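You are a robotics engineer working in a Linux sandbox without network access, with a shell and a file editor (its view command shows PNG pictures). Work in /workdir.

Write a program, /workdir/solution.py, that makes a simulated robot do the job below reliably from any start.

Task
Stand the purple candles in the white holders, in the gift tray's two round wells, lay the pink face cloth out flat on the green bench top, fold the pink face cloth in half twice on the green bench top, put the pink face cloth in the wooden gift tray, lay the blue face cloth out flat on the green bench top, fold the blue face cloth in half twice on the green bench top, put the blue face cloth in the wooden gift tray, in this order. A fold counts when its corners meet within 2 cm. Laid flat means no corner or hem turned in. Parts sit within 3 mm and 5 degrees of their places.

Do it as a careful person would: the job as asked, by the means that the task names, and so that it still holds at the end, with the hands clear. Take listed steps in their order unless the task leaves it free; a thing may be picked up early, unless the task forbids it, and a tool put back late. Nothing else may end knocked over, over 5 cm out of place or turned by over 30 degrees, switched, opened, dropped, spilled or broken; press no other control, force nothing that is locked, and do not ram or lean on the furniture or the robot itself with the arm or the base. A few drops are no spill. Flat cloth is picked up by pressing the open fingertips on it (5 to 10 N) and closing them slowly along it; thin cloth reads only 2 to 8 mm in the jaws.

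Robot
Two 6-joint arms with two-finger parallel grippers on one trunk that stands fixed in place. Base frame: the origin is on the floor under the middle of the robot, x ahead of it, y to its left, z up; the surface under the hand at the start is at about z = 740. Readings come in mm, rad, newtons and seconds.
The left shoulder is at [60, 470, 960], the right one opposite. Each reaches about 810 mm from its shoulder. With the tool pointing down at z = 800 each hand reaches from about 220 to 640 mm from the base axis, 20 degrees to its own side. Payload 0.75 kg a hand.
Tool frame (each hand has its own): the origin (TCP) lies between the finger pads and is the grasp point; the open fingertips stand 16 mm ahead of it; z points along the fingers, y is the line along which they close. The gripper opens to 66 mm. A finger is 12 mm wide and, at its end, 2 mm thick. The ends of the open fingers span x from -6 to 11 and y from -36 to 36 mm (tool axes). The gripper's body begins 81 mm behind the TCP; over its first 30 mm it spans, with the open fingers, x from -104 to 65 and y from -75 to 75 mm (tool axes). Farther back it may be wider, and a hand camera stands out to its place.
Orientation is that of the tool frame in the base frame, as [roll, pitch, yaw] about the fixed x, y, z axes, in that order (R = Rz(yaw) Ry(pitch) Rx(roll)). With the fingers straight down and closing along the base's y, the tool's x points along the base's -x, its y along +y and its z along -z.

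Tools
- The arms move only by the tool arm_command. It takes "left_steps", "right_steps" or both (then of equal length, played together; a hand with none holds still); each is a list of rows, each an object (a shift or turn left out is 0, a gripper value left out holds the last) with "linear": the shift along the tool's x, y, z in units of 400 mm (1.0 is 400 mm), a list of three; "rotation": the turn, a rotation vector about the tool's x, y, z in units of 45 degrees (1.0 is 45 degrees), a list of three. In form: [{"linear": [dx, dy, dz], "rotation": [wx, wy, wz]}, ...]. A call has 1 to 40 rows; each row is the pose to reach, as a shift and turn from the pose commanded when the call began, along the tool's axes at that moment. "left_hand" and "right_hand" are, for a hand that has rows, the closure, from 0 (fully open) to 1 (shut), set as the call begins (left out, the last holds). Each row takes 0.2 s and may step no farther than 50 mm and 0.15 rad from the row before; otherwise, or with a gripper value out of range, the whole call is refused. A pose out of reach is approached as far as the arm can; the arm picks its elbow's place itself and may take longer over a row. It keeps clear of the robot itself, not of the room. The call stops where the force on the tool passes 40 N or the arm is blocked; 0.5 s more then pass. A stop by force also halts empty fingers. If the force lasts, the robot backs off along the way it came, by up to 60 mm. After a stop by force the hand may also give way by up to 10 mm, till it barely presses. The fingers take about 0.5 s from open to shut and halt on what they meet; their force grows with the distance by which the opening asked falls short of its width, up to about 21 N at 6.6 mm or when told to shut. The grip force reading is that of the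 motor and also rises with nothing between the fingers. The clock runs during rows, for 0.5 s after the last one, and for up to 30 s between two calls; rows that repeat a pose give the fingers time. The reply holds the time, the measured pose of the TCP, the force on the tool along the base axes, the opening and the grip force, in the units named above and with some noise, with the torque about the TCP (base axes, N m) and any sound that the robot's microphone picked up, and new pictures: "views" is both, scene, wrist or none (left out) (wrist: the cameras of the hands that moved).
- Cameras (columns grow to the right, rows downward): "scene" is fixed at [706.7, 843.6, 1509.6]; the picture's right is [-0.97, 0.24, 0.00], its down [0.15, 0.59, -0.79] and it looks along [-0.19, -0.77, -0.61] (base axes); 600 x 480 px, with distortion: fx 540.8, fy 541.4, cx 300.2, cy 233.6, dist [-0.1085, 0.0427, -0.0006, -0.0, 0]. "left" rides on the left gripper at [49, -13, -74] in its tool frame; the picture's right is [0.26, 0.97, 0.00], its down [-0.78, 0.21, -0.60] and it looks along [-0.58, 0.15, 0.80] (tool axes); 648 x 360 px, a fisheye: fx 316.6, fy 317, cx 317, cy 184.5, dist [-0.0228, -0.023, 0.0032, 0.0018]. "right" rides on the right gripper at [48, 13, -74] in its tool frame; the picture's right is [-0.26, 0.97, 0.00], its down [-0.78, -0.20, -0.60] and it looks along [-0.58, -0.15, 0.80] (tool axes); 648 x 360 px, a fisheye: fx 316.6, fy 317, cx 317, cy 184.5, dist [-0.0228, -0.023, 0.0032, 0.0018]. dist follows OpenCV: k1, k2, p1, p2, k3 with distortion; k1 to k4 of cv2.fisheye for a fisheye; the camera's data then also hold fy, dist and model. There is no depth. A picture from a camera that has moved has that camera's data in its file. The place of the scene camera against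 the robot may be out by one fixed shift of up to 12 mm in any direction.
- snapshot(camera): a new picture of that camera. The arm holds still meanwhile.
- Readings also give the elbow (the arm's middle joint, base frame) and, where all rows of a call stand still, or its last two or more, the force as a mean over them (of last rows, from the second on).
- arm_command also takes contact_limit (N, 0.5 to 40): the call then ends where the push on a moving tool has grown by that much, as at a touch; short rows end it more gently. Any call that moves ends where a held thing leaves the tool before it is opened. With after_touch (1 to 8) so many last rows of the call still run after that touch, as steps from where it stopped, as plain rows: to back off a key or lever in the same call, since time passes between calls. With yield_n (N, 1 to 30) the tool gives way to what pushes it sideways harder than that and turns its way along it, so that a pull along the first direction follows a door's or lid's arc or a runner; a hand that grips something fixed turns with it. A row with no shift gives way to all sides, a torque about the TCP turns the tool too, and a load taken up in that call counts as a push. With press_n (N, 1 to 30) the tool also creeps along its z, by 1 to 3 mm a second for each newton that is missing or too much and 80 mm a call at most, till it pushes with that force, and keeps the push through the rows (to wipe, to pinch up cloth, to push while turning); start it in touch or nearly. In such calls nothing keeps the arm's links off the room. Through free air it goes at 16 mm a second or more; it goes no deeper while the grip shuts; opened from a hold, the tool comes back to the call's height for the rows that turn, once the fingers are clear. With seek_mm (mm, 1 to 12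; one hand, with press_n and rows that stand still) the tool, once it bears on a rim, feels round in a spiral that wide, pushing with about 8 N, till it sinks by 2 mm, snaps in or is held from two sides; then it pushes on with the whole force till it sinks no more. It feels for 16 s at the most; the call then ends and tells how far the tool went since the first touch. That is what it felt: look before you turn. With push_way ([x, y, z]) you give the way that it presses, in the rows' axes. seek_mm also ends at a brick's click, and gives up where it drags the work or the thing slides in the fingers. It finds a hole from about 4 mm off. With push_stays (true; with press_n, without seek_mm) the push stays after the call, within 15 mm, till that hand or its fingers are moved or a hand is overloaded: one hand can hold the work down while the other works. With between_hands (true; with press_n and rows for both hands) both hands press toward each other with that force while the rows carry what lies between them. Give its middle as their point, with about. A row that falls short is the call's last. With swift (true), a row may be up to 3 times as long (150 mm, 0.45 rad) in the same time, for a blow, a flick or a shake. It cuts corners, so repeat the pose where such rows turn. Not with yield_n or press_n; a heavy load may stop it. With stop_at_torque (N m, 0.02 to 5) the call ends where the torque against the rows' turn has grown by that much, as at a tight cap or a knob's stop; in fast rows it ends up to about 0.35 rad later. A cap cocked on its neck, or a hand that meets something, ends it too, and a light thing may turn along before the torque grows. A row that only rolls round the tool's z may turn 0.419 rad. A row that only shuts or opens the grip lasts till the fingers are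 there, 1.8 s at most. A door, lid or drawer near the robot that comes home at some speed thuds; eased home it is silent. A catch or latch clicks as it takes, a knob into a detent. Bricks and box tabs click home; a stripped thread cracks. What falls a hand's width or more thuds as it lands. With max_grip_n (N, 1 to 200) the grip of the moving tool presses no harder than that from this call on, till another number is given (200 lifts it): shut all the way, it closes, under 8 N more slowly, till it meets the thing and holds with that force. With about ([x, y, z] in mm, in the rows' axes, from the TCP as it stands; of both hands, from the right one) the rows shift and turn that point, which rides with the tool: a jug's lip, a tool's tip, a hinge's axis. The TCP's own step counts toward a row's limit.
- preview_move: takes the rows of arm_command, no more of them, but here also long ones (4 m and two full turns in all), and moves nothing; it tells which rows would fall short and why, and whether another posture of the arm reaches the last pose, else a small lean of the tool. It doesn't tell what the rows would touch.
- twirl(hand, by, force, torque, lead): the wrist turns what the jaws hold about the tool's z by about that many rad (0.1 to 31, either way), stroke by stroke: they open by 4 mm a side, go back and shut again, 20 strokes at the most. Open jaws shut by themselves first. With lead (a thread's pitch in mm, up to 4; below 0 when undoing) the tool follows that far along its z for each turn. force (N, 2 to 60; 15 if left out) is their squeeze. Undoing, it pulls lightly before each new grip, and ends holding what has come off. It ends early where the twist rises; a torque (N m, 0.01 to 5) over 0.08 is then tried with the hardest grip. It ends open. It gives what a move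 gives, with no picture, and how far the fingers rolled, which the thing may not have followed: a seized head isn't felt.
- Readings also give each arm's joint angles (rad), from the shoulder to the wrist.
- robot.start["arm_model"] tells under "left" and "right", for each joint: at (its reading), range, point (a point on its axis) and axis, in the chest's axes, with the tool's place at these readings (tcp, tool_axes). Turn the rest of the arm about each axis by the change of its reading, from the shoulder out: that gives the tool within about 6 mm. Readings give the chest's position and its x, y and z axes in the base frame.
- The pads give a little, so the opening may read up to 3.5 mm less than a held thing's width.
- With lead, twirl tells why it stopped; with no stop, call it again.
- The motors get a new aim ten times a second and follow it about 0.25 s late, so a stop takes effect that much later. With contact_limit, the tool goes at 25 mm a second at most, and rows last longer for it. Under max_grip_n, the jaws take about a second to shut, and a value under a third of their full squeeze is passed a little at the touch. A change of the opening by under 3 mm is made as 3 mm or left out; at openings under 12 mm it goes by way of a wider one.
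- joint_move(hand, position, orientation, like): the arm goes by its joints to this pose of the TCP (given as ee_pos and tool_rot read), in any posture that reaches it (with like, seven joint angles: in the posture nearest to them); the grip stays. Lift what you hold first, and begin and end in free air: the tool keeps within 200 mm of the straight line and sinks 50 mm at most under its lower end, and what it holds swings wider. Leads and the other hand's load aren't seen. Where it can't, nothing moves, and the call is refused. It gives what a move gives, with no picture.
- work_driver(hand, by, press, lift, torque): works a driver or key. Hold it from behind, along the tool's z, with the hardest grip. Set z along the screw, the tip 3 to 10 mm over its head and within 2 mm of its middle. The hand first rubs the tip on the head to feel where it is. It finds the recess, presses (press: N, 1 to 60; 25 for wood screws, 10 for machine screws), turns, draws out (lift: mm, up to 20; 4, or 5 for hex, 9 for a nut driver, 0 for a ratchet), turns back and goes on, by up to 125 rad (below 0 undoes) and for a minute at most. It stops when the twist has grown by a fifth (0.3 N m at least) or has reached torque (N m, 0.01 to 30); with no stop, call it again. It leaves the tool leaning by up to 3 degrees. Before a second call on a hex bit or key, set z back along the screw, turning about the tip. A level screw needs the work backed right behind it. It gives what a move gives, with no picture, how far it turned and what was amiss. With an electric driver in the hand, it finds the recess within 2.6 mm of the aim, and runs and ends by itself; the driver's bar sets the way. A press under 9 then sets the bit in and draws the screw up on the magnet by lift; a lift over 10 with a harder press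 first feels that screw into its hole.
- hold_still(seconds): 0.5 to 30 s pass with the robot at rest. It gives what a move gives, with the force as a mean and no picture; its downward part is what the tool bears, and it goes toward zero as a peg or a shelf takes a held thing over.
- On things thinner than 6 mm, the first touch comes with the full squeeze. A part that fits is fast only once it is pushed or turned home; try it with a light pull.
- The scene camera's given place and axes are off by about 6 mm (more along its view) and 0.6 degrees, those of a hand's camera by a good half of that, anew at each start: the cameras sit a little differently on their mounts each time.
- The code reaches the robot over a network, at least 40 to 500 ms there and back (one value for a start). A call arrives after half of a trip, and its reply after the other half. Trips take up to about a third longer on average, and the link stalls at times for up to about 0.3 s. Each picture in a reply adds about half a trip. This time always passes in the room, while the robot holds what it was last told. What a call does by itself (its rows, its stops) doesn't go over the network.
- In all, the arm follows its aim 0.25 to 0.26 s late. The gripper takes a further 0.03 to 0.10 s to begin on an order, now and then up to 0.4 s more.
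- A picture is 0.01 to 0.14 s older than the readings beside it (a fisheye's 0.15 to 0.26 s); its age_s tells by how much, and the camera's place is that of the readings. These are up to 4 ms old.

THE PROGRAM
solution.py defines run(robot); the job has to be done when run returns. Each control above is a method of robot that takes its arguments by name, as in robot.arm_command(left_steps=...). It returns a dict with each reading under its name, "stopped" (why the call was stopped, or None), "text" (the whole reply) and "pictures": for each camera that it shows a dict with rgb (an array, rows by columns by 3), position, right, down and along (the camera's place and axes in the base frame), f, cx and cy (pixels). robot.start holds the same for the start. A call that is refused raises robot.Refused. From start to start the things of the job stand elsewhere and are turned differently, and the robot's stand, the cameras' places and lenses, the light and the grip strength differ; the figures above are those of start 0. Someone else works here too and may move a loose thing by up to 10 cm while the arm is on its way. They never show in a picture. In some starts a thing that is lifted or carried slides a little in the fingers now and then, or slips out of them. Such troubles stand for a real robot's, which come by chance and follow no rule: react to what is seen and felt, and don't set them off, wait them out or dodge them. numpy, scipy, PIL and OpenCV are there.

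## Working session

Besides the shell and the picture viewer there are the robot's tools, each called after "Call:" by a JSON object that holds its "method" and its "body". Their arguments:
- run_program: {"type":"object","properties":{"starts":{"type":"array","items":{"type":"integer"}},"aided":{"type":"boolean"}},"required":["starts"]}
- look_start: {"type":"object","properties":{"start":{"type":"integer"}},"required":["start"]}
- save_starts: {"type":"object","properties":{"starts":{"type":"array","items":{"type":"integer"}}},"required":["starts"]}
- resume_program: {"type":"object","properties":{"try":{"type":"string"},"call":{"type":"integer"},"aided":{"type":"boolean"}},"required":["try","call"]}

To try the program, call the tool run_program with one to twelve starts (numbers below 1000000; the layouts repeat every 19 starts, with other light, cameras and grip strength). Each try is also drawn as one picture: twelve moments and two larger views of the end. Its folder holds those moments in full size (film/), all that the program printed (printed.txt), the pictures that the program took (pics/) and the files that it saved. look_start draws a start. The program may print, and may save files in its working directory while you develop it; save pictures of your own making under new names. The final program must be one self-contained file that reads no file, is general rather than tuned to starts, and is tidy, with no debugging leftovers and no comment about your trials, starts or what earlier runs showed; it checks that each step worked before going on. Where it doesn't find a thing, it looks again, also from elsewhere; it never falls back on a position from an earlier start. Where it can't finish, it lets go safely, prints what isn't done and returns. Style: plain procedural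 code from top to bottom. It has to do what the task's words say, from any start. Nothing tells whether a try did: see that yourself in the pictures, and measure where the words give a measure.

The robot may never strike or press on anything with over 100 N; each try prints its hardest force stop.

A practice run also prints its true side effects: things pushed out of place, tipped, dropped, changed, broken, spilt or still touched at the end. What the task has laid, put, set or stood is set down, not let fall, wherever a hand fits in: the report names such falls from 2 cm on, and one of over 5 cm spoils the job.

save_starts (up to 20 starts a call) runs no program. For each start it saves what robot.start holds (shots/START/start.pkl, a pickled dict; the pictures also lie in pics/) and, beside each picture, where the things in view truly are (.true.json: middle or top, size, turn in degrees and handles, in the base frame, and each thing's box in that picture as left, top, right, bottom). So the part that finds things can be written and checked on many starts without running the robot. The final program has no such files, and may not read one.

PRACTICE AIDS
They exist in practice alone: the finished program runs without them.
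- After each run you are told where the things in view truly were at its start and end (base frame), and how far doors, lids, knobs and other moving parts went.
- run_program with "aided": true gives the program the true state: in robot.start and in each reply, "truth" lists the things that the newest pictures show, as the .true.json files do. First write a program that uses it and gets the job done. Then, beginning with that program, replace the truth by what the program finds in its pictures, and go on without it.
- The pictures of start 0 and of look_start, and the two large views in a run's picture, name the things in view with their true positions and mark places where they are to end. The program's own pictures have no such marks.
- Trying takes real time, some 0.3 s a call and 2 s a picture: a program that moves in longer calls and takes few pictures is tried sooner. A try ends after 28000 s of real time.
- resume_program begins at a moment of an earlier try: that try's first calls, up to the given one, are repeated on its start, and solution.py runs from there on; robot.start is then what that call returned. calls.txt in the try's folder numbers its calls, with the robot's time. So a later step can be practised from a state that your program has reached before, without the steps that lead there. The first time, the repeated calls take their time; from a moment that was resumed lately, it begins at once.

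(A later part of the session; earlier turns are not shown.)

```bash
cd /workdir && cat src/p5_cloth.py
```

```text
# ---------------------------------------------------------------- taking hold of cloth

def can_take(hand, pose):
    """Whether the hand reaches a pose, clear of its stand, the tray, the candles and what stands beside the bench."""
    points = pose[:3] + HULL @ tool_axes(pose).T
    local = to_tray(points)
    least = np.select([points[:, 0] < STAND_FRONT + 6.0, length(local[:, None, :2] - WELLS).min(axis=1) < 50.0,
                       np.all(np.abs(local[:, :2]) < TRAY_HALF + 12.0, axis=1),
                       np.abs(points[:, 1] - world['bench'][:, 1].mean()) > np.ptp(world['bench'][:, 1]) / 2 + 45.0],
                      [135.0, 88.0, TRAY_HEIGHT + 8.0, 80.0], 15.0)
    return np.all(local[:, 2] > least) and abs(pose[3] - arm_bearing(hand, pose)) < 2.6 and in_reach(hand, pose)


def holding(hands):
    return all(0.8 < rig[hand]['width'] < 22.0 for hand in hands)


def carry(stations, **options):
    """Take cloth through stations, each a pose by hand; None if it slipped or the hands were held up."""
    reply = move({hand: [station[hand] for station in stations] for hand in stations[0]}, **options)
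    arrived = all(length(rig[hand]['pose'][:3] - pose[:3]) < 45.0 for hand, pose in stations[-1].items())
    if not (arrived and holding(stations[0])): dbg('CARRY FAILED', arrived, [rig[h]['width'] for h in stations[0]])
    return reply if arrived and holding(stations[0]) else None


def pressing(hands, force):
    way = np.mean([rig[hand]['sent_axes'].T @ -UP for hand in hands], axis=0)
    return {'press_n': force, 'push_way': way.tolist()}


def correct_height(hand, error):
    rig[hand]['shift'] = rig[hand]['shift'] - UP * np.clip(error, -5.0, 5.0)
    update_pose(hand)


def let_go_of_cloth(hands, opening=40.0):
    stay(hands, 2, grip=opening)
    move({hand: [raised(hand, 60.0)] for hand in hands})


def look_at_holds(name, holds, poses, look):
    """Bring the hands, turned as in poses, over their holds and correct these; False if one doesn't show."""
    back, past, search = look
    paths = {}
    for hand, pose in poses.items():
        view = backed(shifted(pose, at_height(holds[hand]['place'] + past * heading(pose[3]), 0.0) - tip_of(pose)), back)
        paths[hand] = [raised(hand, 130.0), shifted(view, UP * 25.0), view] if look == FAR_LOOK else [view]
    reply = move(paths, speed=200.0 if look == FAR_LOOK else 140.0, grip=30.0, rest=2, views='wrist')
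    return all([sight_hold(picture(hand, reply), name, holds[hand], search) for hand in holds])


def pinch_ways(hand, hold, swings, wanted_lean):
    """The cost, the lean and the pose of each way in which a hand can pinch a hold across its first side."""
    (along, inward), ways = hold['sides'][0], []
    tip = at_height(hold['place'] + hold['inset'] * along + 3.0 * inward, 0.0)
    for swing, lean in itertools.product(swings, np.arange(-0.6, 0.86, 0.06)):
        pose = pose_at(hand, tip, bearing(along) + swing, lean * heading(bearing(along) + swing))
        if in_reach(hand, backed(pose, 100.0)) and can_take(hand, shifted(pose, UP * -4.0)):
            ways.append((abs(np.sin(swing)) + abs(lean - wanted_lean), lean, pose))
    return ways


def hand_extent(lean):
    """How far a hand stands out from its fingertips in the direction in which it faces."""
    return max(104.0 * np.cos(lean) - 100.0 * np.sin(lean), 50.0 - 216.0 * np.sin(lean))


def pinch_poses(holds):
    """The best poses for one hand or for both to pinch their holds, or None."""
    if len(holds) == 1:
        (hand, hold), = holds.items()
        ways = [way for choice in (hold, other_side(hold))
                for way in pinch_ways(hand, choice, (0.0, 0.5, -0.5, np.pi, np.pi + 0.5, np.pi - 0.5), 0.0)]
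        return {hand: min(ways, key=lambda way: way[0])[2]} if ways else None
    spacing = length(holds['left']['place'] - holds['right']['place']) - sum(hold['inset'] for hold in holds.values())
    ways = [(left[0] + right[0], left[2], right[2])
            for left, right in itertools.product(*(pinch_ways(hand, holds[hand], (0.0, 0.3, -0.3), 0.24) for hand in HANDS))
            if hand_extent(left[1]) + hand_extent(right[1]) + 20.0 < spacing]
    return dict(zip(HANDS, min(ways, key=lambda way: way[0])[1:])) if ways else None


def close_in(name, holds):
    """Correct holds by the hands' cameras, from afar and from near; the poses that pinch them, or None."""
    for look in (FAR_LOOK, NEAR_LOOK):
        poses = pinch_poses(holds)
        if poses is None or not look_at_holds(name, holds, poses, look):
            dbg('NOT SIGHTED' if poses else 'NO POSES')
            return None
    return pinch_poses(holds)


def touch_down(poses, opening, force):
    """Press the open fingertips on the bench or the cloth; gives the height of each hand's lower fingertip."""
    hands = list(poses)
    move({hand: [raised(hand, 32.0)] + [shifted(pose, UP * height) for height in (28.0, 11.0, 0.0)]
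          for hand, pose in poses.items()}, speed=[120.0, 140.0, 100.0, 40.0], grip=opening)
    stay(hands, 6, **pressing(hands, force))
    return {hand: tip_of(rig[hand]['pose'])[2] - abs(rig[hand]['axes'][2, 1]) * opening / 2 - TABLE for hand in hands}


def pinch(poses, opening):
    """Pinch up cloth; False if a hand comes away empty."""
    if poses is None:
        return False
    hands, heights = list(poses), touch_down(poses, opening, 6.5)
    stay(hands, 4, grip=0.0, **pressing(hands, 6.5))
    for hand in hands: dbg('pinched', hand, poses[hand], 'z %.1f' % heights[hand], tip_of(rig[hand]['pose']) - tip_of(poses[hand]), 'W', rig[hand]['width'])
    if not holding(hands):
        let_go_of_cloth(hands)
        return False
    for hand in hands:
        correct_height(hand, 0.6 * (heights[hand] - 2.0))
    return True


def scoop(hand, name, corner, lean, depth, thickness):
    """Grip all layers of a folded cloth's side edge by a near corner; False if the hand comes away empty.

    The upper finger pins the layers at a depth from the edge while the lower one slides under them.
    """
    inward, forward = corner['sides'][0]
    view = {hand: rolled_pose(hand, at_height(corner['place'], 0.0), bearing(forward), lean, 0.45 * inward)}
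    if not all(look_at_holds(name, {hand: corner}, view, look) for look in (FAR_LOOK, NEAR_LOOK)):
        return False
    edge = edge_hold(corner['place'] + corner['inset'] * forward, (forward, inward))

    def jaws(share):
        lower, upper = at_height(edge['place'] + share * depth * inward, 0.0), at_height(edge['place'] + depth * inward, thickness)
        roll = np.arctan2(thickness, (1.0 - share) * depth)
        return rolled_pose(hand, (lower + upper) / 2, bearing(forward), lean, roll * inward), length(upper - lower)

    if not look_at_holds(name, {hand: edge}, {hand: jaws(0.0)[0]}, NEAR_LOOK):
        return False
    pose, opening = jaws(-0.25)
    lowest = touch_down({hand: pose}, opening, 5.5)[hand]
    correct_height(hand, lowest)
    for share in (0.12, 0.4, 0.6):
        pose, opening = jaws(share)
        go(hand, pose, speed=25.0, grip=opening, rest=1, **pressing([hand], 5.5))
    stay([hand], 4, grip=0.0, **pressing([hand], 5.5))
    dbg('scooped', hand, 'z %.1f depth %.1f' % (lowest, (tip_of(rig[hand]['pose'])[:2] - edge['place']) @ inward), 'W', rig[hand]['width'], 'lean %.2f' % lean)
    return holding([hand])


# ---------------------------------------------------------------- laying a cloth out flat

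def drag_out(hand):
    """Let the cloth hang from one hand, and draw it out along the bench in front of the robot."""
    start = max(world['tray'][1] + TRAY_HALF[1] + 55.0, -45.0)
    end = min(start + 355.0, world['bench'][1, 1] - 40.0) if hand == 'left' else start + 150.0
    pose = rig[hand]['pose']
    lifted = [reaching(hand, at_height(tip_of(pose)[:2], max(190.0, tip_of(pose)[2] - TABLE)), pose[3], pose[4:]),
              reaching(hand, at_height([385.0, start + 60.0], 375.0), 0.0)]
    drawn = [reaching(hand, at_height([385.0, y], height), 0.0)
             for y, height in ((start, 360.0), ((start + end) / 2, 185.0), (end, 10.0))]
    if carry([{hand: pose} for pose in lifted], speed=200.0):
        carry([{hand: pose} for pose in drawn], speed=170.0)
    let_go_of_cloth([hand], 50.0)


def facing_pair(middle, height, spacing):
    """Poses of both hands that hold a hem across the robot's front."""
    lean = next(lean for lean in np.arange(0.25 if height > 100.0 else 0.15, 1.5, 0.05) if 2 * hand_extent(lean) + 20.0 < spacing)
    return {hand: reaching(hand, at_height(middle + [0.0, SIDE[hand] * spacing / 2], height),
                           -SIDE[hand] * np.pi / 2, np.array([0.0, -SIDE[hand] * lean])) for hand in HANDS}


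def lay_down(holds):
    """Let the cloth hang between both hands, and lay it down from the far side toward the robot."""
    full, corners = CLOTH - 35.0, [SIDE[hand] for hand in HANDS if holds[hand]['inset'] > 0.0]
    gap = length(tip_of(rig['left']['pose']) - tip_of(rig['right']['pose']))
    spacing = min(full, gap + (15.0 if len(corners) == 2 else 3.0))
    across = max(world['tray'][1] + TRAY_HALF[1] + CLOTH / 2 + 22.0, -40.0) + sum(corners) * (full - spacing) / 2
    across = next((y for y in across + np.arange(0.0, 150.0, 10.0)
                   if can_take('right', facing_pair(np.array([303.0, y]), 6.0, spacing)['right'])), across + 150.0)
    top = 280.0 if len(corners) == 2 else 340.0
    start, hung = {hand: raised(hand, 50.0) for hand in HANDS}, facing_pair(np.array([470.0, across]), top, spacing)
    stations = [start]
    for share in (0.25, 0.5, 0.75):
        poses = {hand: start[hand] + share * (hung[hand] - start[hand]) for hand in HANDS}
        line = tip_of(poses['left']) - tip_of(poses['right'])
        stations.append({hand: shifted(poses[hand], SIDE[hand] * unit(line) * (gap - length(line)) / 2) for hand in HANDS})
    way = [facing_pair(np.array([x, across]), height, spacing)
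           for x, height in ((610.0, top), (470.0, 160.0), (340.0, 40.0), (303.0, 6.0))]
    if carry(stations + [hung], speed=170.0) and carry(way[:1], rest=1) and carry(way[1:], speed=150.0):
        let_go_of_cloth(HANDS)


def hem_holds(outline, corners):
    """Pairs of holds along a stretch of the outline that begins at a corner, each with its merit."""
    pairs = []
    for first, second in itertools.permutations(corners, 2):
        line = second['place'] - first['place']
        facing = min(first['sides'][0][0] @ unit(line), -second['sides'][1][0] @ unit(line))
        if 0.75 * CLOTH < length(line) < CLOTH + 18.0 and facing > 0.8:
            pairs.append((1.5 * first['merit'] * second['merit'] * facing, first, other_side(second)))
    for corner, way in itertools.product(corners, (1, -1)):
        run = straight_run(outline, corner['index'], way)
        span = min(length(run[-1] - corner['place']) - 18.0, CLOTH - 20.0)
        if span > 135.0:
            index = np.abs(length(run - corner['place']) - span).argmin()
            point = edge_hold(run[index], side_of(run[index - 20] - run[index], -way))
            pairs.append((0.9 * corner['merit'] * span / CLOTH, corner if way == 1 else other_side(corner), point))
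    return pairs


def spread_out(name, pic, outline, both_hands, missed):
    """One move toward a flat cloth: lay it down by a hem if both hands can take one, else draw it out by a corner."""
    corners = outline_corners(outline)
    for corner in corners:
        corner['merit'] *= 0.5 ** sum(length(corner['place'] - place) < 25.0 for place in missed)
        if not on_bench(corner['place'], -20.0): corner['merit'] *= 0.3
    options = [(merit, dict(zip(HANDS, holds))) for merit, *pair in hem_holds(outline, corners) if both_hands
               for holds in (pair, pair[::-1]) if merit > 0.3
               and unit(holds[0]['place'] - holds[1]['place'])[1] > -0.35]
    options.sort(key=lambda option: -option[0] - 0.01 * unit(option[1]['left']['place'] - option[1]['right']['place'])[1])
    toward_camera = unit(pic['position'][:2] - outline.mean(axis=0))
    corners.sort(key=lambda corner: -corner['merit'] * (1.0 + 0.3 * unit(corner['place'] - outline.mean(axis=0)) @ toward_camera))
    options += [(corner['merit'], {hand: corner}) for hand in HANDS for corner in corners]
    for merit, holds in options:
        if pinch_poses(holds):
            dbg('PLAN', '%.2f' % merit, {h: (x['place'], x['inset']) for h, x in holds.items()})
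            missed += [hold['place'] for hold in holds.values()]
            if pinch(close_in(name, holds), 30.0):
                missed.clear()
                lay_down(holds) if len(holds) == 2 else drag_out(*holds)
            return len(holds)
    raise GiveUp('the %s face cloth is out of reach' % name)


# ---------------------------------------------------------------- folding and packing

def far_corners(shape):
    return {hand: corner_of(shape, 1, SIDE[hand], 17.0) for hand in HANDS}


def fold_once(name, shape):
    """Bring the far corners onto the near ones with both hands; False if that went wrong.

    Drawing the cloth taut first tells how much of it went into the fingers. The upper half is laid a little to the
    right, as the second fold takes up more of the lower half.
    """
    holds, (forward, left) = far_corners(shape), shape['axes']
    if not pinch(close_in(name, holds), 30.0):
        return False
    tell(name, 'pinched')
    goals = {hand: corner_of(shape, -1, SIDE[hand], (tip_of(rig[hand]['pose'])[:2] - hold['place']) @ hold['sides'][0][0])
             for hand, hold in holds.items()}
    taut = {hand: reaching(hand, at_height(tip_of(rig[hand]['pose'])[:2] + 18.0 * forward, 9.0), rig[hand]['pose'][3],
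                           rig[hand]['pose'][4:]) for hand in HANDS}
    if carry([taut], speed=60.0) is None:
        return False
    starts = {hand: rig[hand]['pose'] for hand in HANDS}
    tell(name, 'taut'); dbg('taut tips', [tip_of(p) for p in starts.values()], 'insets', [round(g['inset']) for g in goals.values()])
    for hand, goal in goals.items():
        goal['place'] += holds[hand]['place'] - far_corners(shape)[hand]['place'] + 38.0 * forward

    def station(share, height):
        poses = {}
        for hand, goal in goals.items():
            start, tip, along = starts[hand], tip_of(starts[hand])[:2], goal['sides'][0][0]
            gathered = np.clip(CLOTH - (tip - goal['place']) @ forward, 8.0, 42.0)
            end = goal['place'] + goal['inset'] * along + gathered * forward - 9.0 * left
            yaw = start[3] + 2 * share * wrap(bearing(along) - start[3])
            poses[hand] = reaching(hand, at_height(tip * (1 - share) + end * share, height), yaw,
                                   start[4:] * (1 - share) + 0.1 * heading(yaw) * share)
        return poses

    arc = [(0.06, 38.0), (0.25, 82.0), (0.5, 98.0), (0.7, 86.0), (0.83, 58.0)]
    reply = carry([station(*step) for step in arc], speed=120.0, rest=2, views='wrist')
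    if reply is None:
        return False
    for hand, goal in goals.items():
        sight_hold(picture(hand, reply), name, goal, 26, 0.2)
    tell(name, 'arc'); dbg('goals', [g['place'] for g in goals.values()], 'gathered', [round(CLOTH - (tip_of(starts[h])[:2] - g['place']) @ forward) for h, g in goals.items()])
    if carry([station(0.96, 28.0), station(1.0, 13.0)], speed=60.0, rest=1) is None:
        return False
    tell(name, 'down'); dbg('fold 1 at', [tip_of(rig[h]['pose']) for h in HANDS], [tip_of(rig[h]['pose']) - tip_of(station(1.0, 13.0)[h]) for h in HANDS])
    let_go_of_cloth(HANDS, 30.0)
    return True


def fold_again(name, shape):
    """Draw the strip to the left and turn its left half over like a page; False if that went wrong."""
    hand, lean, corner = 'left', 0.15, corner_of(shape, -1, 1, 48.0)
    scene_error = -corner['place']
    if not scoop(hand, name, corner, lean, 36.0, 6.5):
        return False
    scene_error += corner['place']
    tip = tip_of(rig[hand]['pose'])[:2]
    inset, span = (tip - corner['place']) @ shape['axes'][0], CLOTH - 28.0

    def page(place, height, roll, axis):
        return {hand: rolled_pose(hand, at_height(place, height), bearing(axis) - np.pi / 2, lean, roll * axis)}

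    nearest = next(y for y in np.arange(0.0, 400.0, 5.0)
                   if in_reach(hand, page([tip[0], y], 25.0, 0.7, np.array([0.0, 1.0]))[hand]))
    start, tail = np.array([tip[0], max(nearest + span - 15.0, tip[1] + 25.0)]), tip - span * shape['axes'][1]
    for place in np.linspace(tip, start, 10):
        tail = place - span * unit(place - tail)
    axis = unit(start - tail)
    reply = carry([{hand: shifted(rig[hand]['pose'], UP * 14.0)}, page(start, 20.0, -0.45, axis)], speed=120.0, rest=1, views='both')
    if reply is None:
        return False
    start, forward = tip_of(rig[hand]['pose'])[:2], turned(axis, -np.pi / 2)
    corner = {'place': tail - inset * forward - scene_error, 'sides': [(forward, axis), (axis, forward)], 'inset': inset}
    if sight_hold(picture('scene', reply), name, corner, 35, 0.2):
        tail = corner['place'] + scene_error + inset * forward
    axis = unit(start - tail)
    forward = turned(axis, -np.pi / 2)
    edge = edge_hold(tail - 12.0 * forward, (forward, axis))
    tell(name, 'dragged')
    dbg('tail', tail, 'inset %.1f' % inset, 'scene error', scene_error, 'W', rig[hand]['width'], 'tip', tip_of(rig[hand]['pose']))

    def station(share, height, roll):
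        outside = (start - edge['place']) @ axis
        return page(start - share * (outside - np.clip(CLOTH + 3.0 - outside, 12.0, 45.0)) * axis, height, roll, axis)

    arc = [(0.06, 42.0, -0.3), (0.25, 78.0, -0.1), (0.5, 92.0, 0.3), (0.66, 84.0, 0.6), (0.8, 62.0, 0.7)]
    reply = carry([station(*step) for step in arc], speed=120.0, rest=2, views='wrist')
    if reply is None:
        return False
    sight_hold(picture(hand, reply), name, edge, 22, 0.15)
    if carry([station(0.94, 39.0, 0.7), station(1.0, 25.0, 0.7)], speed=60.0, rest=1) is None:
        return False
    dbg('fold 2 at', tip_of(rig[hand]['pose']), tip_of(rig[hand]['pose']) - tip_of(station(1.0, 25.0, 0.7)[hand]), 'W', rig[hand]['width'], 'edge', edge['place'], 'gathered %.0f' % (CLOTH + 3.0 - (start - edge['place']) @ axis))
    stay([hand], 2, grip=26.0)
    go(hand, station(1.12, 45.0, 0.6)[hand], station(1.17, 85.0, 0.4)[hand], speed=80.0)
    return True


def put_in_tray(name, shape):
    """Carry the folded cloth by its open edge and lay it in the tray; False if it didn't get there."""
    hand, yaw, corner = 'right', world['tray'][2], corner_of(shape, -1, -1, 55.0)
    way = [(40.0, 165.0, 0.7), (35.0, 115.0, 0.65), (0.0, 75.0, 0.6), (-20.0, 45.0, 0.6), (-28.0, 22.0, 0.6)]

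    def station(across, height, roll, lean):
        tip = from_tray([SPOTS[name] - shape['sides'][0] / 2 + corner['inset'], across, height])
        return rolled_pose(hand, tip, yaw, lean, roll * heading(yaw + np.pi / 2))

    def reaches(lean):
        grasp = rolled_pose(hand, at_height(corner['place'] + [corner['inset'], 25.0], 5.0), 0.0, lean, np.array([0.0, 0.4]))
        return all(in_reach(hand, pose) for pose in [grasp] + [station(*step, lean) for step in way])

    lean = next(filter(reaches, np.arange(0.0, 0.7, 0.05)), 0.7)
    if not scoop(hand, name, corner, lean, 38.0, 17.0):
        return False
    pose = rig[hand]['pose']
    dbg('can take', [bool(can_take(hand, station(*step, lean))) for step in way])
    if not carry([{hand: shifted(pose, UP * 35.0)}, {hand: shifted(pose, [0.0, -10.0, 150.0])}, {hand: station(*way[0], lean)}],
                 speed=[100.0, 120.0, 120.0], rest=2, views='both'):
        return False
    dbg('over tray W', rig[hand]['width']); tell(name, 'over')
    if not carry([{hand: station(*step, lean)} for step in way[1:]], speed=80.0, rest=1, views='wrist'):
        return False
    stay([hand], 2, grip=34.0)
    go(hand, station(-50.0, 48.0, 0.55, lean), station(-66.0, 100.0, 0.4, lean), speed=80.0)
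    return True


def has_shape(shape, folds):
    """Whether the outline is that of a cloth that lies flat (0 folds) or is neatly folded once or twice."""
    wanted = np.array([[CLOTH, CLOTH], [CLOTH / 2 + 3.0, CLOTH + 4.0], [CLOTH / 2 + 6.0, CLOTH / 2 + 5.0]])[folds]
    return np.abs(shape['sides'] - wanted).max() < 16.0 and shape['misfit'] < (17.0, 19.0, 24.0)[folds]


def lies_in_tray(name, pic):
    outline = cloth_outline(pic, name, 18.0)
    if outline is None:
        return False
    shape = rectangle(outline)
    off = to_tray(at_height(shape['middle'], 0.0))[:2] - [SPOTS[name], 0.0]
    dbg('in tray', shape['sides'], 'misfit %.0f' % shape['misfit'], off)
    return np.abs(off).max() < 35.0 and shape['sides'].max() < 170.0


def free_hands():
    """After a move that went wrong: lay down what still hangs from a hand, and open both."""
    high = [hand for hand in HANDS if holding([hand]) and tip_of(rig[hand]['pose'])[2] > TABLE + 45.0]
    shut = [hand for hand in HANDS if rig[hand]['width'] < 22.0 and hand not in high[:1]]
    if shut:
        let_go_of_cloth(shut)
    if high:
        park([hand for hand in HANDS if hand != high[0]])
        drag_out(high[0])


def pack_cloth(name):
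    """Lay a cloth out flat, fold it twice and put it in the tray; a look after each move tells what comes next."""
    folds, missed, stale, widest = 0, [], 0, 0.0
    for _ in range(MOVES):
        free_hands()
        pic = picture('scene', park(views='scene'))
        tell(name, 'folds %d' % folds)
        if folds == 3 and lies_in_tray(name, pic):
            return
        outline = cloth_outline(pic, name)
        if outline is None:
            continue
        shape = rectangle(outline)
        dbg('SHAPE', folds, shape['sides'], 'misfit %.0f area %.2f' % (shape['misfit'], area(outline) / CLOTH ** 2), shape['middle'])
        if folds == 3 or not has_shape(shape, folds):
            folds = 0
        if folds == 2:
            find_tray(pic)
            folds += put_in_tray(name, shape)
        elif folds == 1:
            folds += fold_again(name, shape)
        elif has_shape(shape, 0) and shape['axes'][0, 0] > 0.96 and pinch_poses(far_corners(shape)):
            folds += fold_once(name, shape)
            stale, widest = 0, 0.0
        else:
            stale = 0 if area(outline) > 1.03 * widest else stale + 1
            widest = max(widest, area(outline))
            if spread_out(name, pic, outline, stale < 2, missed) == 1:
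                stale, widest = 0, 0.0
    raise GiveUp('the %s face cloth could not be folded and packed' % name)
```

```bash
cd /workdir && cat src/p2_vision.py src/p4_seecloth.py
```

```text
# ---------------------------------------------------------------- pictures

def picture(camera, reply=None):
    """A camera's picture (from the reply, else a new one) with its calibrated place and its colour maps."""
    if reply is None or camera not in (reply.get('pictures') or {}):
        reply = rig['robot'].snapshot(camera=camera)
    pic = dict(reply['pictures'][camera], camera=camera)
    pic['axes'] = np.array([pic['right'], pic['down'], pic['along']], float)
    pic['position'] = np.array(pic['position'], float)
    if camera == 'scene':
        pic['position'] += rig['scene_shift']
    else:
        arm = rig[camera]
        change = arm['axes'] @ arm['read_axes'].T
        pic['position'] = arm['pose'][:3] + change @ (pic['position'] - arm['read_at']) + arm['axes'] @ arm['mount']
        pic['axes'] = pic['axes'] @ change.T
    pic['log'] = np.log(cv2.GaussianBlur(np.asarray(pic['rgb'], np.float32), (0, 0), 0.8) + 8.0)
    red, blue = pic['log'][..., 0] - pic['log'][..., 1], pic['log'][..., 2] - pic['log'][..., 1]
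    pic.update(red=red, blue=blue, hue=np.degrees(np.arctan2(blue, red)), chroma=np.hypot(red, blue),
               greenness=-(red + blue) / 2)
    dark = ((pic['log'].max(axis=2) < np.log(46.0)) & ((blue < 0.15) | (pic['chroma'] < 0.25))).astype(np.uint8)
    pic['dark'] = cv2.morphologyEx(dark, cv2.MORPH_OPEN, np.ones((7, 7), np.uint8)) > 0
    return pic


def colour(pic, name):
    low, high, chroma = HUES[name]
    in_hue = (pic['hue'] - low) % 360 < high - low
    return (in_hue & (pic['chroma'] > chroma) & (pic['log'].max(axis=2) > np.log(36.0))).astype(np.float32)


def project(pic, points):
    x, y, z = np.moveaxis((points - pic['position']) @ pic['axes'].T, -1, 0)
    k = pic['dist']
    if pic['model'] == 'fisheye':
        radius = np.hypot(x, y) + 1e-9
        angle = np.arctan2(radius, z)
        scale = angle * np.polyval([k[3], k[2], k[1], k[0], 1.0], np.minimum(angle, 1.3) ** 2) / radius
        u, v = x * scale, y * scale
    else:
        x, y = x / np.maximum(z, 1.0), y / np.maximum(z, 1.0)
        square = x * x + y * y
        scale = np.polyval([k[4], k[1], k[0], 1.0], square)
        u = x * scale + 2 * k[2] * x * y + k[3] * (square + 2 * x * x)
        v = y * scale + 2 * k[3] * x * y + k[2] * (square + 2 * y * y)
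    return np.stack([pic['cx'] + pic['f'] * u, pic['cy'] + pic['fy'] * v], axis=-1)


def sample(image, pixels, outside=0.0):
    pixels = pixels.astype(np.float32)
    return cv2.remap(np.asarray(image, np.float32), pixels[..., 0], pixels[..., 1], cv2.INTER_LINEAR,
                     borderValue=outside)


def grid(low, high, step):
    """Points of a plan of the bench: the first index runs along x, the second along y."""
    return np.stack(np.meshgrid(np.arange(low[0], high[0], step), np.arange(low[1], high[1], step), indexing='ij'), -1)


def at_height(xy, height):
    xy = np.asarray(xy, float)
    return np.concatenate([xy, np.full(xy.shape[:-1] + (1,), TABLE + height)], axis=-1)


def plan_view(pic, image, points, height, outside=0.0):
    return sample(image, project(pic, at_height(points, height)), outside)


def biggest_patch(mask):
    count, labels, stats, _ = cv2.connectedComponentsWithStats(mask.astype(np.uint8))
    return labels == 1 + np.argmax(stats[1:, cv2.CC_STAT_AREA]) if count > 1 else np.zeros(mask.shape, bool)


# ---------------------------------------------------------------- fitting models to edges

def line_edges(start, end, count):
    points = np.linspace(start, end, 2 * count + 1)[1::2]
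    return np.stack([points, points + unit(np.subtract(end, start))], axis=1)


def circle_edges(middle, radius, count, arc=(0.0, 2 * np.pi)):
    angles = np.linspace(*arc, count, endpoint=False)[:, None] + [0.0, 0.03]
    return np.add(middle, radius * np.stack([np.cos(angles), np.sin(angles), 0 * angles], axis=-1))


def displaced(points, motion, pivot):
    return pivot + (points - pivot) @ turn(motion[:3]).T + motion[3:]


def fit_edges(pic, edges, pivot, spread, widths, motion=np.zeros(6), hidden=None):
    """The rigid motion (turn about pivot, shift) that lays a model's edges on the picture's, and how many then fit."""
    blind = cv2.dilate((pic['dark'] if hidden is None else pic['dark'] | hidden).astype(np.uint8), np.ones((7, 7)))
    index = np.arange(len(edges))
    for width in widths:
        pixels = project(pic, displaced(edges, motion, pivot))
        normals = unit(pixels[:, 1] - pixels[:, 0])[:, ::-1] * [-1.0, 1.0]
        offsets = np.arange(-width - 1.0, width + 1.1, 0.5)
        across = pixels[:, :1] + normals[:, None] * offsets[:, None]
        profile, offsets = np.exp(sample(pic['log'], across)), offsets[2:-2]
        profile /= profile.mean(axis=(1, 2), keepdims=True)
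        unseen = sample(blind, across, 1.0)[:, 2:-2] > 0
        contrast = length(profile[:, 4:] - profile[:, :-4]) * ~unseen
        best = np.clip((contrast * np.exp(-0.5 * (offsets / width) ** 2)).argmax(axis=1), 1, len(offsets) - 2)
        before, peak, after = (contrast[index, best + k] for k in (-1, 0, 1))
        found = (peak > 0.1) & (peak >= np.maximum(before, after)) & ~unseen[:, len(offsets) // 2]
        offset = offsets[best] + 0.25 * (before - after) / np.minimum(before - 2 * peak + after, -1e-6)
        targets, normals = (pixels[:, 0] + normals * offset[:, None])[found], normals[found]

        def misses(trial):
            gaps = ((project(pic, displaced(edges[found, 0], trial, pivot)) - targets) * normals).sum(axis=1)
            return np.r_[np.sign(gaps) * np.sqrt(2 * np.log1p((gaps / 0.7) ** 2)) * 0.5, trial / spread]

        result = least_squares(misses, motion, x_scale=spread, max_nfev=20)
        motion = result.x
    return motion, int((np.abs(result.fun[:-6]) < 0.6).sum())


# ---------------------------------------------------------------- the tray, the bench and the hands' calibration

def from_tray(points):
    """Tray frame to base frame."""
    x, y, yaw = world['tray']
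    return np.asarray(points, float) @ turn(UP * yaw).T + [x, y, TABLE]


def to_tray(points):
    x, y, yaw = world['tray']
    return (np.asarray(points, float) - [x, y, TABLE]) @ turn(UP * yaw)


def tray_outline(pic):
    """Samples of the tray's outline as this camera sees it, and the outward directions there (tray frame)."""
    eye = to_tray(pic['position'])
    edges, outward = [], []
    for axis, sign in itertools.product((0, 1), (-1, 1)):
        out = np.eye(3)[axis] * sign
        along = np.eye(3)[1 - axis] * TRAY_HALF[1 - axis]
        top = BLOCK_HEIGHT if (axis, sign) == (0, -1) else TRAY_HEIGHT
        middle = out * TRAY_HALF[axis] + UP * (0.0 if eye @ out > TRAY_HALF[axis] else top)
        edges.append(line_edges(middle - along, middle + along, 30 if axis else 18))
        outward += [out] * len(edges[-1])
    return np.concatenate(edges), np.array(outward)


def tray_edges(pic):
    (x, y), wall, top, block = TRAY_HALF, TRAY_WALL, TRAY_HEIGHT, BLOCK_HEIGHT
    edges = [tray_outline(pic)[0], line_edges([x - wall, wall - y, top], [x - wall, y - wall, top], 12),
             line_edges([BLOCK_END, wall - y, block], [BLOCK_END, y - wall, block], 14)]
    for sign in (-1, 1):
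        edges.append(line_edges([-x, sign * (y - wall), top], [x - wall, sign * (y - wall), top], 30))
        if sign * to_tray(pic['position'])[1] > y:
            edges.append(line_edges([-x, sign * y, top], [x, sign * y, top], 30))
    for well, filled in zip(WELLS, world['filled']):
        if not filled:
            edges.append(circle_edges(np.r_[well, block], WELL_RADIUS, 36))
    return from_tray(np.concatenate(edges))


def align_tray(pic, pivot, spread, hidden=None):
    """The motion of the tray's model that fits the picture: first by its colour against the bench, then by edges."""
    outline, outward = tray_outline(pic)
    woodness = (colour(pic, 'wood') - colour(pic, 'green')) * (1.0 if hidden is None else ~hidden)
    random = np.random.default_rng(0)
    motion, scatter, fits = np.zeros(6), spread * 1.3, []
    for margin in (20.0, 16.0, 12.0, 9.0, 7.0, 5.0, 4.0, 3.0, 3.0, 2.0, 2.0, 2.0):
        probes = from_tray(np.array([outline[:, 0] - outward * margin, outline[:, 0] + outward * margin]))
        trials = motion + random.normal(size=(400, 6)) * scatter
        pixels = project(pic, pivot + np.einsum('tij,spj->tspi', turn(trials[:, :3]), probes - pivot) + trials[:, None, None, 3:])
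        smooth = cv2.GaussianBlur(woodness, (0, 0), 0.4 * margin)
        scores = (sample(smooth, pixels[:, 0]) - sample(smooth, pixels[:, 1])).sum(axis=1)
        best = trials[np.argsort(0.5 * ((trials / spread) ** 2).sum(axis=1) - scores)[:25]]
        motion, scatter = best.mean(axis=0), 0.4 * scatter + 0.6 * best.std(axis=0)
    for start in [motion, np.zeros(6), *best[:3]]:
        fits.append(fit_edges(pic, tray_edges(pic), pivot, spread, (5, 3, 2, 2), start, hidden))
    return max(fits, key=lambda fit: fit[1])


def find_bench(pic):
    """Find the green top in a scene picture; False if it doesn't show."""
    points = grid((100.0, -900.0), (1200.0, 900.0), 3.0)
    green = (plan_view(pic, colour(pic, 'green'), points, 0.0) > 0.5).astype(np.uint8)
    green = biggest_patch(cv2.morphologyEx(green, cv2.MORPH_OPEN, np.ones((3, 3))))
    if green.sum() < 15000:
        return False
    world['bench'] = np.percentile(points[green], [0.1, 99.9], axis=0)
    return True


def find_tray(pic):
    """Find the tray in a scene picture; False if it doesn't show."""
    points = grid(world['bench'][0] - 10.0, world['bench'][1] + 10.0, 3.0)
    wood = biggest_patch(plan_view(pic, colour(pic, 'wood'), points, TRAY_HEIGHT / 2) > 0.5)
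    if wood.sum() < 2000:
        return False
    middle, sides, angle = cv2.minAreaRect(points[wood].astype(np.float32))
    yaw = np.radians(angle) + (np.pi / 2 if sides[1] > sides[0] else 0.0)
    known, fits = world.get('tray'), []
    for end in (0.0, np.pi):
        if known is None or np.cos(yaw + end - known[2]) > 0.0:
            world['tray'] = np.r_[middle, wrap(yaw + end)]
            motion, count = align_tray(pic, at_height(middle, 0.0), np.array([0.004, 0.004, 0.03, 8.0, 8.0, 6.0]))
            fits.append((count, world['tray'] + motion[[3, 4, 2]], motion[5]))
    count, found, world['tray_rise'] = max(fits, key=lambda fit: fit[0])
    world['tray'] = found if count > 70 else known
    dbg('tray', [f[0] for f in fits], found, np.degrees(found[2]), world['tray_rise'])
    return count > 70


def on_bench(xy, margin):
    low, high = world['bench']
    return np.all((xy > low + margin) & (xy < high - margin), axis=-1)


def calibrate_mount(hand, pic):
    """Correct the camera's place on the hand by where the tips of the open fingers show."""
    arm, step = rig[hand], 0.25
    outline = grid((-10.0, -8.0), (16.1, 12.1), step)
    x, y = outline[..., 0], outline[..., 1]
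    finger = ((y > 0) & (x < 8.0 - 0.33 * y) & (y > -0.45 * (2.0 + x))).astype(np.float32)
    tips = []
    for sign in (-1, 1):
        window = (grid((-18.0, -16.0), (24.1, 20.1), step) + [0.0, OPEN / 2]) * [1, sign]
        points = np.concatenate([window, np.full(window.shape[:2] + (1,), FINGERTIP[2])], axis=-1)
        seen = sample(pic['log'].max(axis=2) < np.log(62.0), project(pic, arm['pose'][:3] + points @ arm['axes'].T))
        _, quality, _, (column, row) = cv2.minMaxLoc(cv2.matchTemplate(seen, finger, cv2.TM_CCOEFF_NORMED))
        if quality < 0.8:
            return False
        tips.append([row * step - 8.0, sign * (OPEN / 2 + column * step - 8.0), FINGERTIP[2]])
    eye = arm['axes'].T @ (pic['position'] - arm['pose'][:3])
    scale = OPEN / (tips[1][1] - tips[0][1])
    arm['mount'] = arm['mount'] + UP * FINGERTIP[2] - (np.mean(tips, axis=0) - eye) * scale - eye
    return True


def correct_hand(hand, motion):
    """Take a motion of the tray's model about the TCP as an error of the hand's pose."""
    arm = rig[hand]
    arm['tilt'] = arm['tilt'] - arm_plane(hand, arm['read_at'], arm['read_axes']).T @ motion[:3]
    arm['shift'] = arm['shift'] - turn(-motion[:3]) @ motion[3:]
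    update_pose(hand)


# ---------------------------------------------------------------- holders and candles

def ring_mean(image, inner, outer, step):
    reach = int(np.ceil(outer / step))
    radius = length(grid((-reach, -reach), (reach + 1, reach + 1), 1.0)) * step
    kernel = ((radius >= inner) & (radius <= outer)).astype(np.float32)
    return cv2.filter2D(image, -1, kernel / kernel.sum())


def part_scores(pic, kind, points, step, foot=0.0):
    """For each point of a plan, how much the picture looks like an upright part standing there (0 to 1)."""
    radius, height = PARTS[kind]['radius'], PARTS[kind]['height']
    if kind == 'candle':
        top, middle, low = (plan_view(pic, colour(pic, 'purple'), points, foot + height * k) for k in (1.0, 0.65, 0.3))
        body = np.minimum.reduce([ring_mean(view, 0.0, radius - 2.0, step) for view in (top, middle, low)])
        return body - 0.4 * ring_mean(top, radius + 1.0, radius + 6.0, step)
    grey = ((pic['greenness'] < 0.12) & (pic['chroma'] < 0.33) & ~pic['dark']).astype(np.float32)
    grey, light = (plan_view(pic, image, points, foot + height) for image in (grey, pic['log'].min(axis=2)))
    rim = ring_mean(light, HOLDER_BORE + 0.5, radius - 0.5, step)
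    contrast = np.minimum(rim - ring_mean(light, 13.0, HOLDER_BORE - 2.0, step),
                          rim - ring_mean(light, radius + 2.0, radius + 7.0, step))
    return ring_mean(grey, 0.0, radius, step) * np.tanh(np.maximum(contrast, 0.0) / 0.3)


def find_parts(pic, kind, low, high, step=2.0):
    """Places of up to two upright parts that stand on the bench within a rectangle, the clearest first."""
    points = grid(np.subtract(low, 35.0), np.add(high, 35.0), step)
    in_tray = np.all(np.abs(to_tray(at_height(points, 0.0))[..., :2]) < TRAY_HALF + 8.0, axis=-1)
    inside = np.all((points >= low) & (points <= high), axis=-1) & on_bench(points, -15.0) & ~in_tray
    scores, places = part_scores(pic, kind, points, step) * inside, []
    while len(places) < 2 and scores.max() > 0.4:
        places.append(points.reshape(-1, 2)[scores.argmax()])
        dbg('quiet', kind, places[-1], scores.max())
        scores = scores * (length(points - places[-1]) > 36.0)
    return places


def part_edges(kind, top, axis, eye):
    """The edges of a part, seen from eye, whose top face has its middle at top."""
    radius, height = PARTS[kind]['radius'], PARTS[kind]['height']
    frame = turn(np.cross(UP, axis))
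    view = frame.T @ (eye - top)
    facing, half = bearing(view), np.arccos(min(1.0, radius / length(view[:2])))
    if kind == 'holder':
        edges = [circle_edges(-0.5 * UP, radius - 0.2, 48), circle_edges(-0.7 * UP, HOLDER_BORE, 48)]
    else:
        edges = [circle_edges(0.0 * UP, radius - 1.4, 24, (facing - 1.1, facing + 1.1)),
                 circle_edges(-1.2 * UP, radius, 40, (facing + 1.5, facing + 2 * np.pi - 1.5))]
    if half > 0.5:
        edges.append(circle_edges((2.5 - height) * UP, radius - 0.5, 16, (facing - 0.8 * half, facing + 0.8 * half)))
        for sign in (-1, 1):
            side = np.r_[radius * heading(facing + sign * half), 0.0]
            edges.append(line_edges(side - 8.0 * UP, side + (6.0 - height) * UP, 8))
    return top + np.concatenate(edges) @ frame.T


def fit_part(pic, kind, top, axis, spread):
    """Refine the middle of a part's top face and its axis; also gives how many edge points fit."""
    for widths in ((10, 6, 4), (3, 2, 2)):
        motion, count = fit_edges(pic, part_edges(kind, top, axis, pic['position']), top, spread, widths)
        top, axis = top + motion[3:], turn(motion[:3]) @ axis
    return top, axis, count


# ---------------------------------------------------------------- seeing cloth

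def cloth_colour(pic, name):
    """Where the picture has the cloth's colour, which fades toward white in bright light."""
    red, blue = pic['red'], pic['blue']
    faded = (red < -0.02) & (blue > 0.1) if name == 'blue' else (red > 0.03) & (blue > -0.04) & (blue < 0.14 + 0.3 * red)
    return (colour(pic, name) > 0) | (faded & (pic['log'].max(axis=2) > np.log(140.0)))


def cloth_plan(pic, name, points, foot=0.0):
    """For points of a plan: +1 under the cloth, -1 beside it and 0 where the picture doesn't tell."""
    other = (pic['greenness'] > 0.08) | (pic['log'].max(axis=2) > np.log(50.0))
    signs = np.where(cloth_colour(pic, name), 1.0, -1.0 * other) * ~covered_by(pic, filled_wells())
    plan = np.minimum(plan_view(pic, signs, points, foot), plan_view(pic, signs, points, foot + LAYER))
    low, high = world['bench']
    known = np.all((points > low - [60.0, -4.0]) & (points < high + [0.0, -4.0 if name == 'blue' else 60.0]), axis=-1)
    if pic['camera'] in HANDS:
        rays = (at_height(points, foot) - pic['position']) @ rig[pic['camera']]['axes']
        known &= rays[..., 0] > -0.42 * rays[..., 2]   # farther on, the fingers are in the way
    return (plan * known).astype(np.float32)


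def cloth_outline(pic, name, foot=0.0):
    """The cloth's outline on the bench, counterclockwise in steps of 2 mm; None if it doesn't show."""
    low = world['bench'][0] - 60.0
    plan = cloth_plan(pic, name, grid(low, world['bench'][1] + 60.0, 1.5), foot)
    patch = biggest_patch(cv2.GaussianBlur(plan, (0, 0), 1.0) > 0.1)
    if patch.sum() < 1500:
        return None
    contours, _ = cv2.findContours(patch.astype(np.uint8), cv2.RETR_EXTERNAL, cv2.CHAIN_APPROX_NONE)
    points = low + 1.5 * max(contours, key=len)[:, 0, ::-1]
    points = sum(np.roll(points, k, axis=0) for k in (-1, 0, 1)) / 3
    way = np.r_[0.0, np.cumsum(length(np.diff(points, axis=0)))]
    return np.stack([np.interp(np.arange(0.0, way[-1], 2.0), way, values) for values in points.T], axis=1)


def area(outline):
    return cv2.contourArea(outline.astype(np.float32))


def side_of(direction, way):
    """An edge's direction and the direction into the cloth, for an edge that runs with (1) or against (-1) the outline."""
    return unit(direction), turned(unit(direction), way * np.pi / 2)


def outline_corners(outline):
    """The outline's corners, each with its two sides and with how much it looks like a corner of the cloth (0 to 1)."""
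    def chords(near, far):
        return [np.roll(outline, -way * far, axis=0) - np.roll(outline, -way * near, axis=0) for way in (1, -1)]

    def bends(near, far):
        after, before = chords(near, far)
        return wrap(bearing(after.T) - bearing(-before.T))

    bend, sharp, true_bend = bends(0, 10), bends(1, 6), bends(3, 16)
    corners = []
    for index in np.flatnonzero((bend == maximum_filter1d(bend, 21, mode='wrap')) & (bend > 0.55)):
        sides = [side_of(chord[index], way) for chord, way in zip(chords(3, 16), (1, -1))]
        rightness = np.interp(true_bend[index], [0.7, 1.15, 1.45, 1.8, 2.4], [0.05, 0.4, 1.0, 1.0, 0.6])
        sharpness = np.clip(sharp[index] / max(true_bend[index], 0.7) / 0.85, 0.3, 1.0)
        place = outline[index] - 3.0 * unit(sides[0][0] + sides[1][0])
        corners.append({'index': index, 'place': place, 'sides': sides, 'inset': 17.0, 'merit': rightness * sharpness})
    return corners


def straight_run(outline, index, way):
    """The points of the outline from one of them on, as far as they keep close to a straight line."""
    points = outline[(index + way * np.arange(min(150, len(outline) // 2))) % len(outline)] - outline[index]
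    count = 2
    while count < len(points) and np.abs(points[:count] @ turned(unit(points[count]), np.pi / 2)).max() < 9.0:
        count += 1
    return outline[index] + points[:count]


def rectangle(outline, forward=(1.0, 0.0)):
    """The outline as a rectangle: its middle, its axis nearest to forward, its sides along and across that, and its misfit."""
    angle = np.radians(cv2.minAreaRect(outline.astype(np.float32))[2])
    axis = max((heading(angle + k * np.pi / 2) for k in range(4)), key=lambda direction: direction @ forward)
    axes = np.array([axis, turned(axis, np.pi / 2)])
    local = outline @ axes.T
    low, high = np.percentile(local, [8, 92], axis=0)
    beyond = np.maximum(low - local, local - high).max(axis=1)
    gaps = [length(local - corner).min() for corner in itertools.product(*zip(low, high))]
    return {'middle': (low + high) / 2 @ axes, 'axes': axes, 'sides': high - low,
            'misfit': max(np.abs(beyond).max(), max(gaps))}


def corner_of(shape, far, left, inset):
    """A rectangle's corner (far and left are 1 or -1), held across the side that runs to the left or the right."""
    forward, sideways = -far * shape['axes'][0], -left * shape['axes'][1]
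    place = shape['middle'] + shape['sides'] / 2 * [far, left] @ shape['axes']
    return {'place': place, 'sides': [(sideways, forward), (forward, sideways)], 'inset': inset}


def edge_hold(place, side):
    return {'place': place, 'sides': [side, (-side[0], side[1])], 'inset': 0.0}


def other_side(hold):
    return {**hold, 'sides': hold['sides'][::-1]}


def sight_hold(pic, name, hold, search, swing=0.45):
    """Put a corner or a point of an edge where the picture shows it; False if there is none near."""
    is_corner, arm = hold['inset'] > 0.0, 28 if pic['camera'] in HANDS else 50
    offsets = grid([-search - arm] * 2, [search + arm + 1] * 2, 1.0)
    plan = cloth_plan(pic, name, hold['place'] + offsets)
    known, window, total = (plan != 0).astype(np.float32), grid((-arm, -arm), (arm + 1, arm + 1), 1.0), 0.0
    for along, inward in hold['sides']:
        responses = []
        for angle in np.linspace(-swing, swing, 9):
            u, v = window @ turned(along, angle), window @ turned(inward, angle)
            kernel = ((u > 0) & (u < arm) & (np.abs(v) < 5.0)) * np.clip(v, -1.0, 1.0)
            in_view = np.maximum(cv2.filter2D(known, -1, np.abs(kernel)), 0.6 * np.abs(kernel).sum())
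            responses.append(cv2.filter2D(plan, -1, kernel) / in_view - 0.1 * abs(angle))
        total = total + np.max(responses, axis=0) / 2
    astray = length(offsets) > search if is_corner else np.abs(offsets @ hold['sides'][0][0]) > 1.0
    scores = (total - 0.15 * (length(offsets) / search) ** 2 - 9.0 * astray).ravel()
    best = scores.argmax()
    dbg('quiet sight', pic['camera'], hold['place'], offsets.reshape(-1, 2)[best], float(total.ravel()[best]))
    if total.ravel()[best] < 0.5:
        return False
    hold['place'] = hold['place'] + offsets.reshape(-1, 2)[best]
    return True
```

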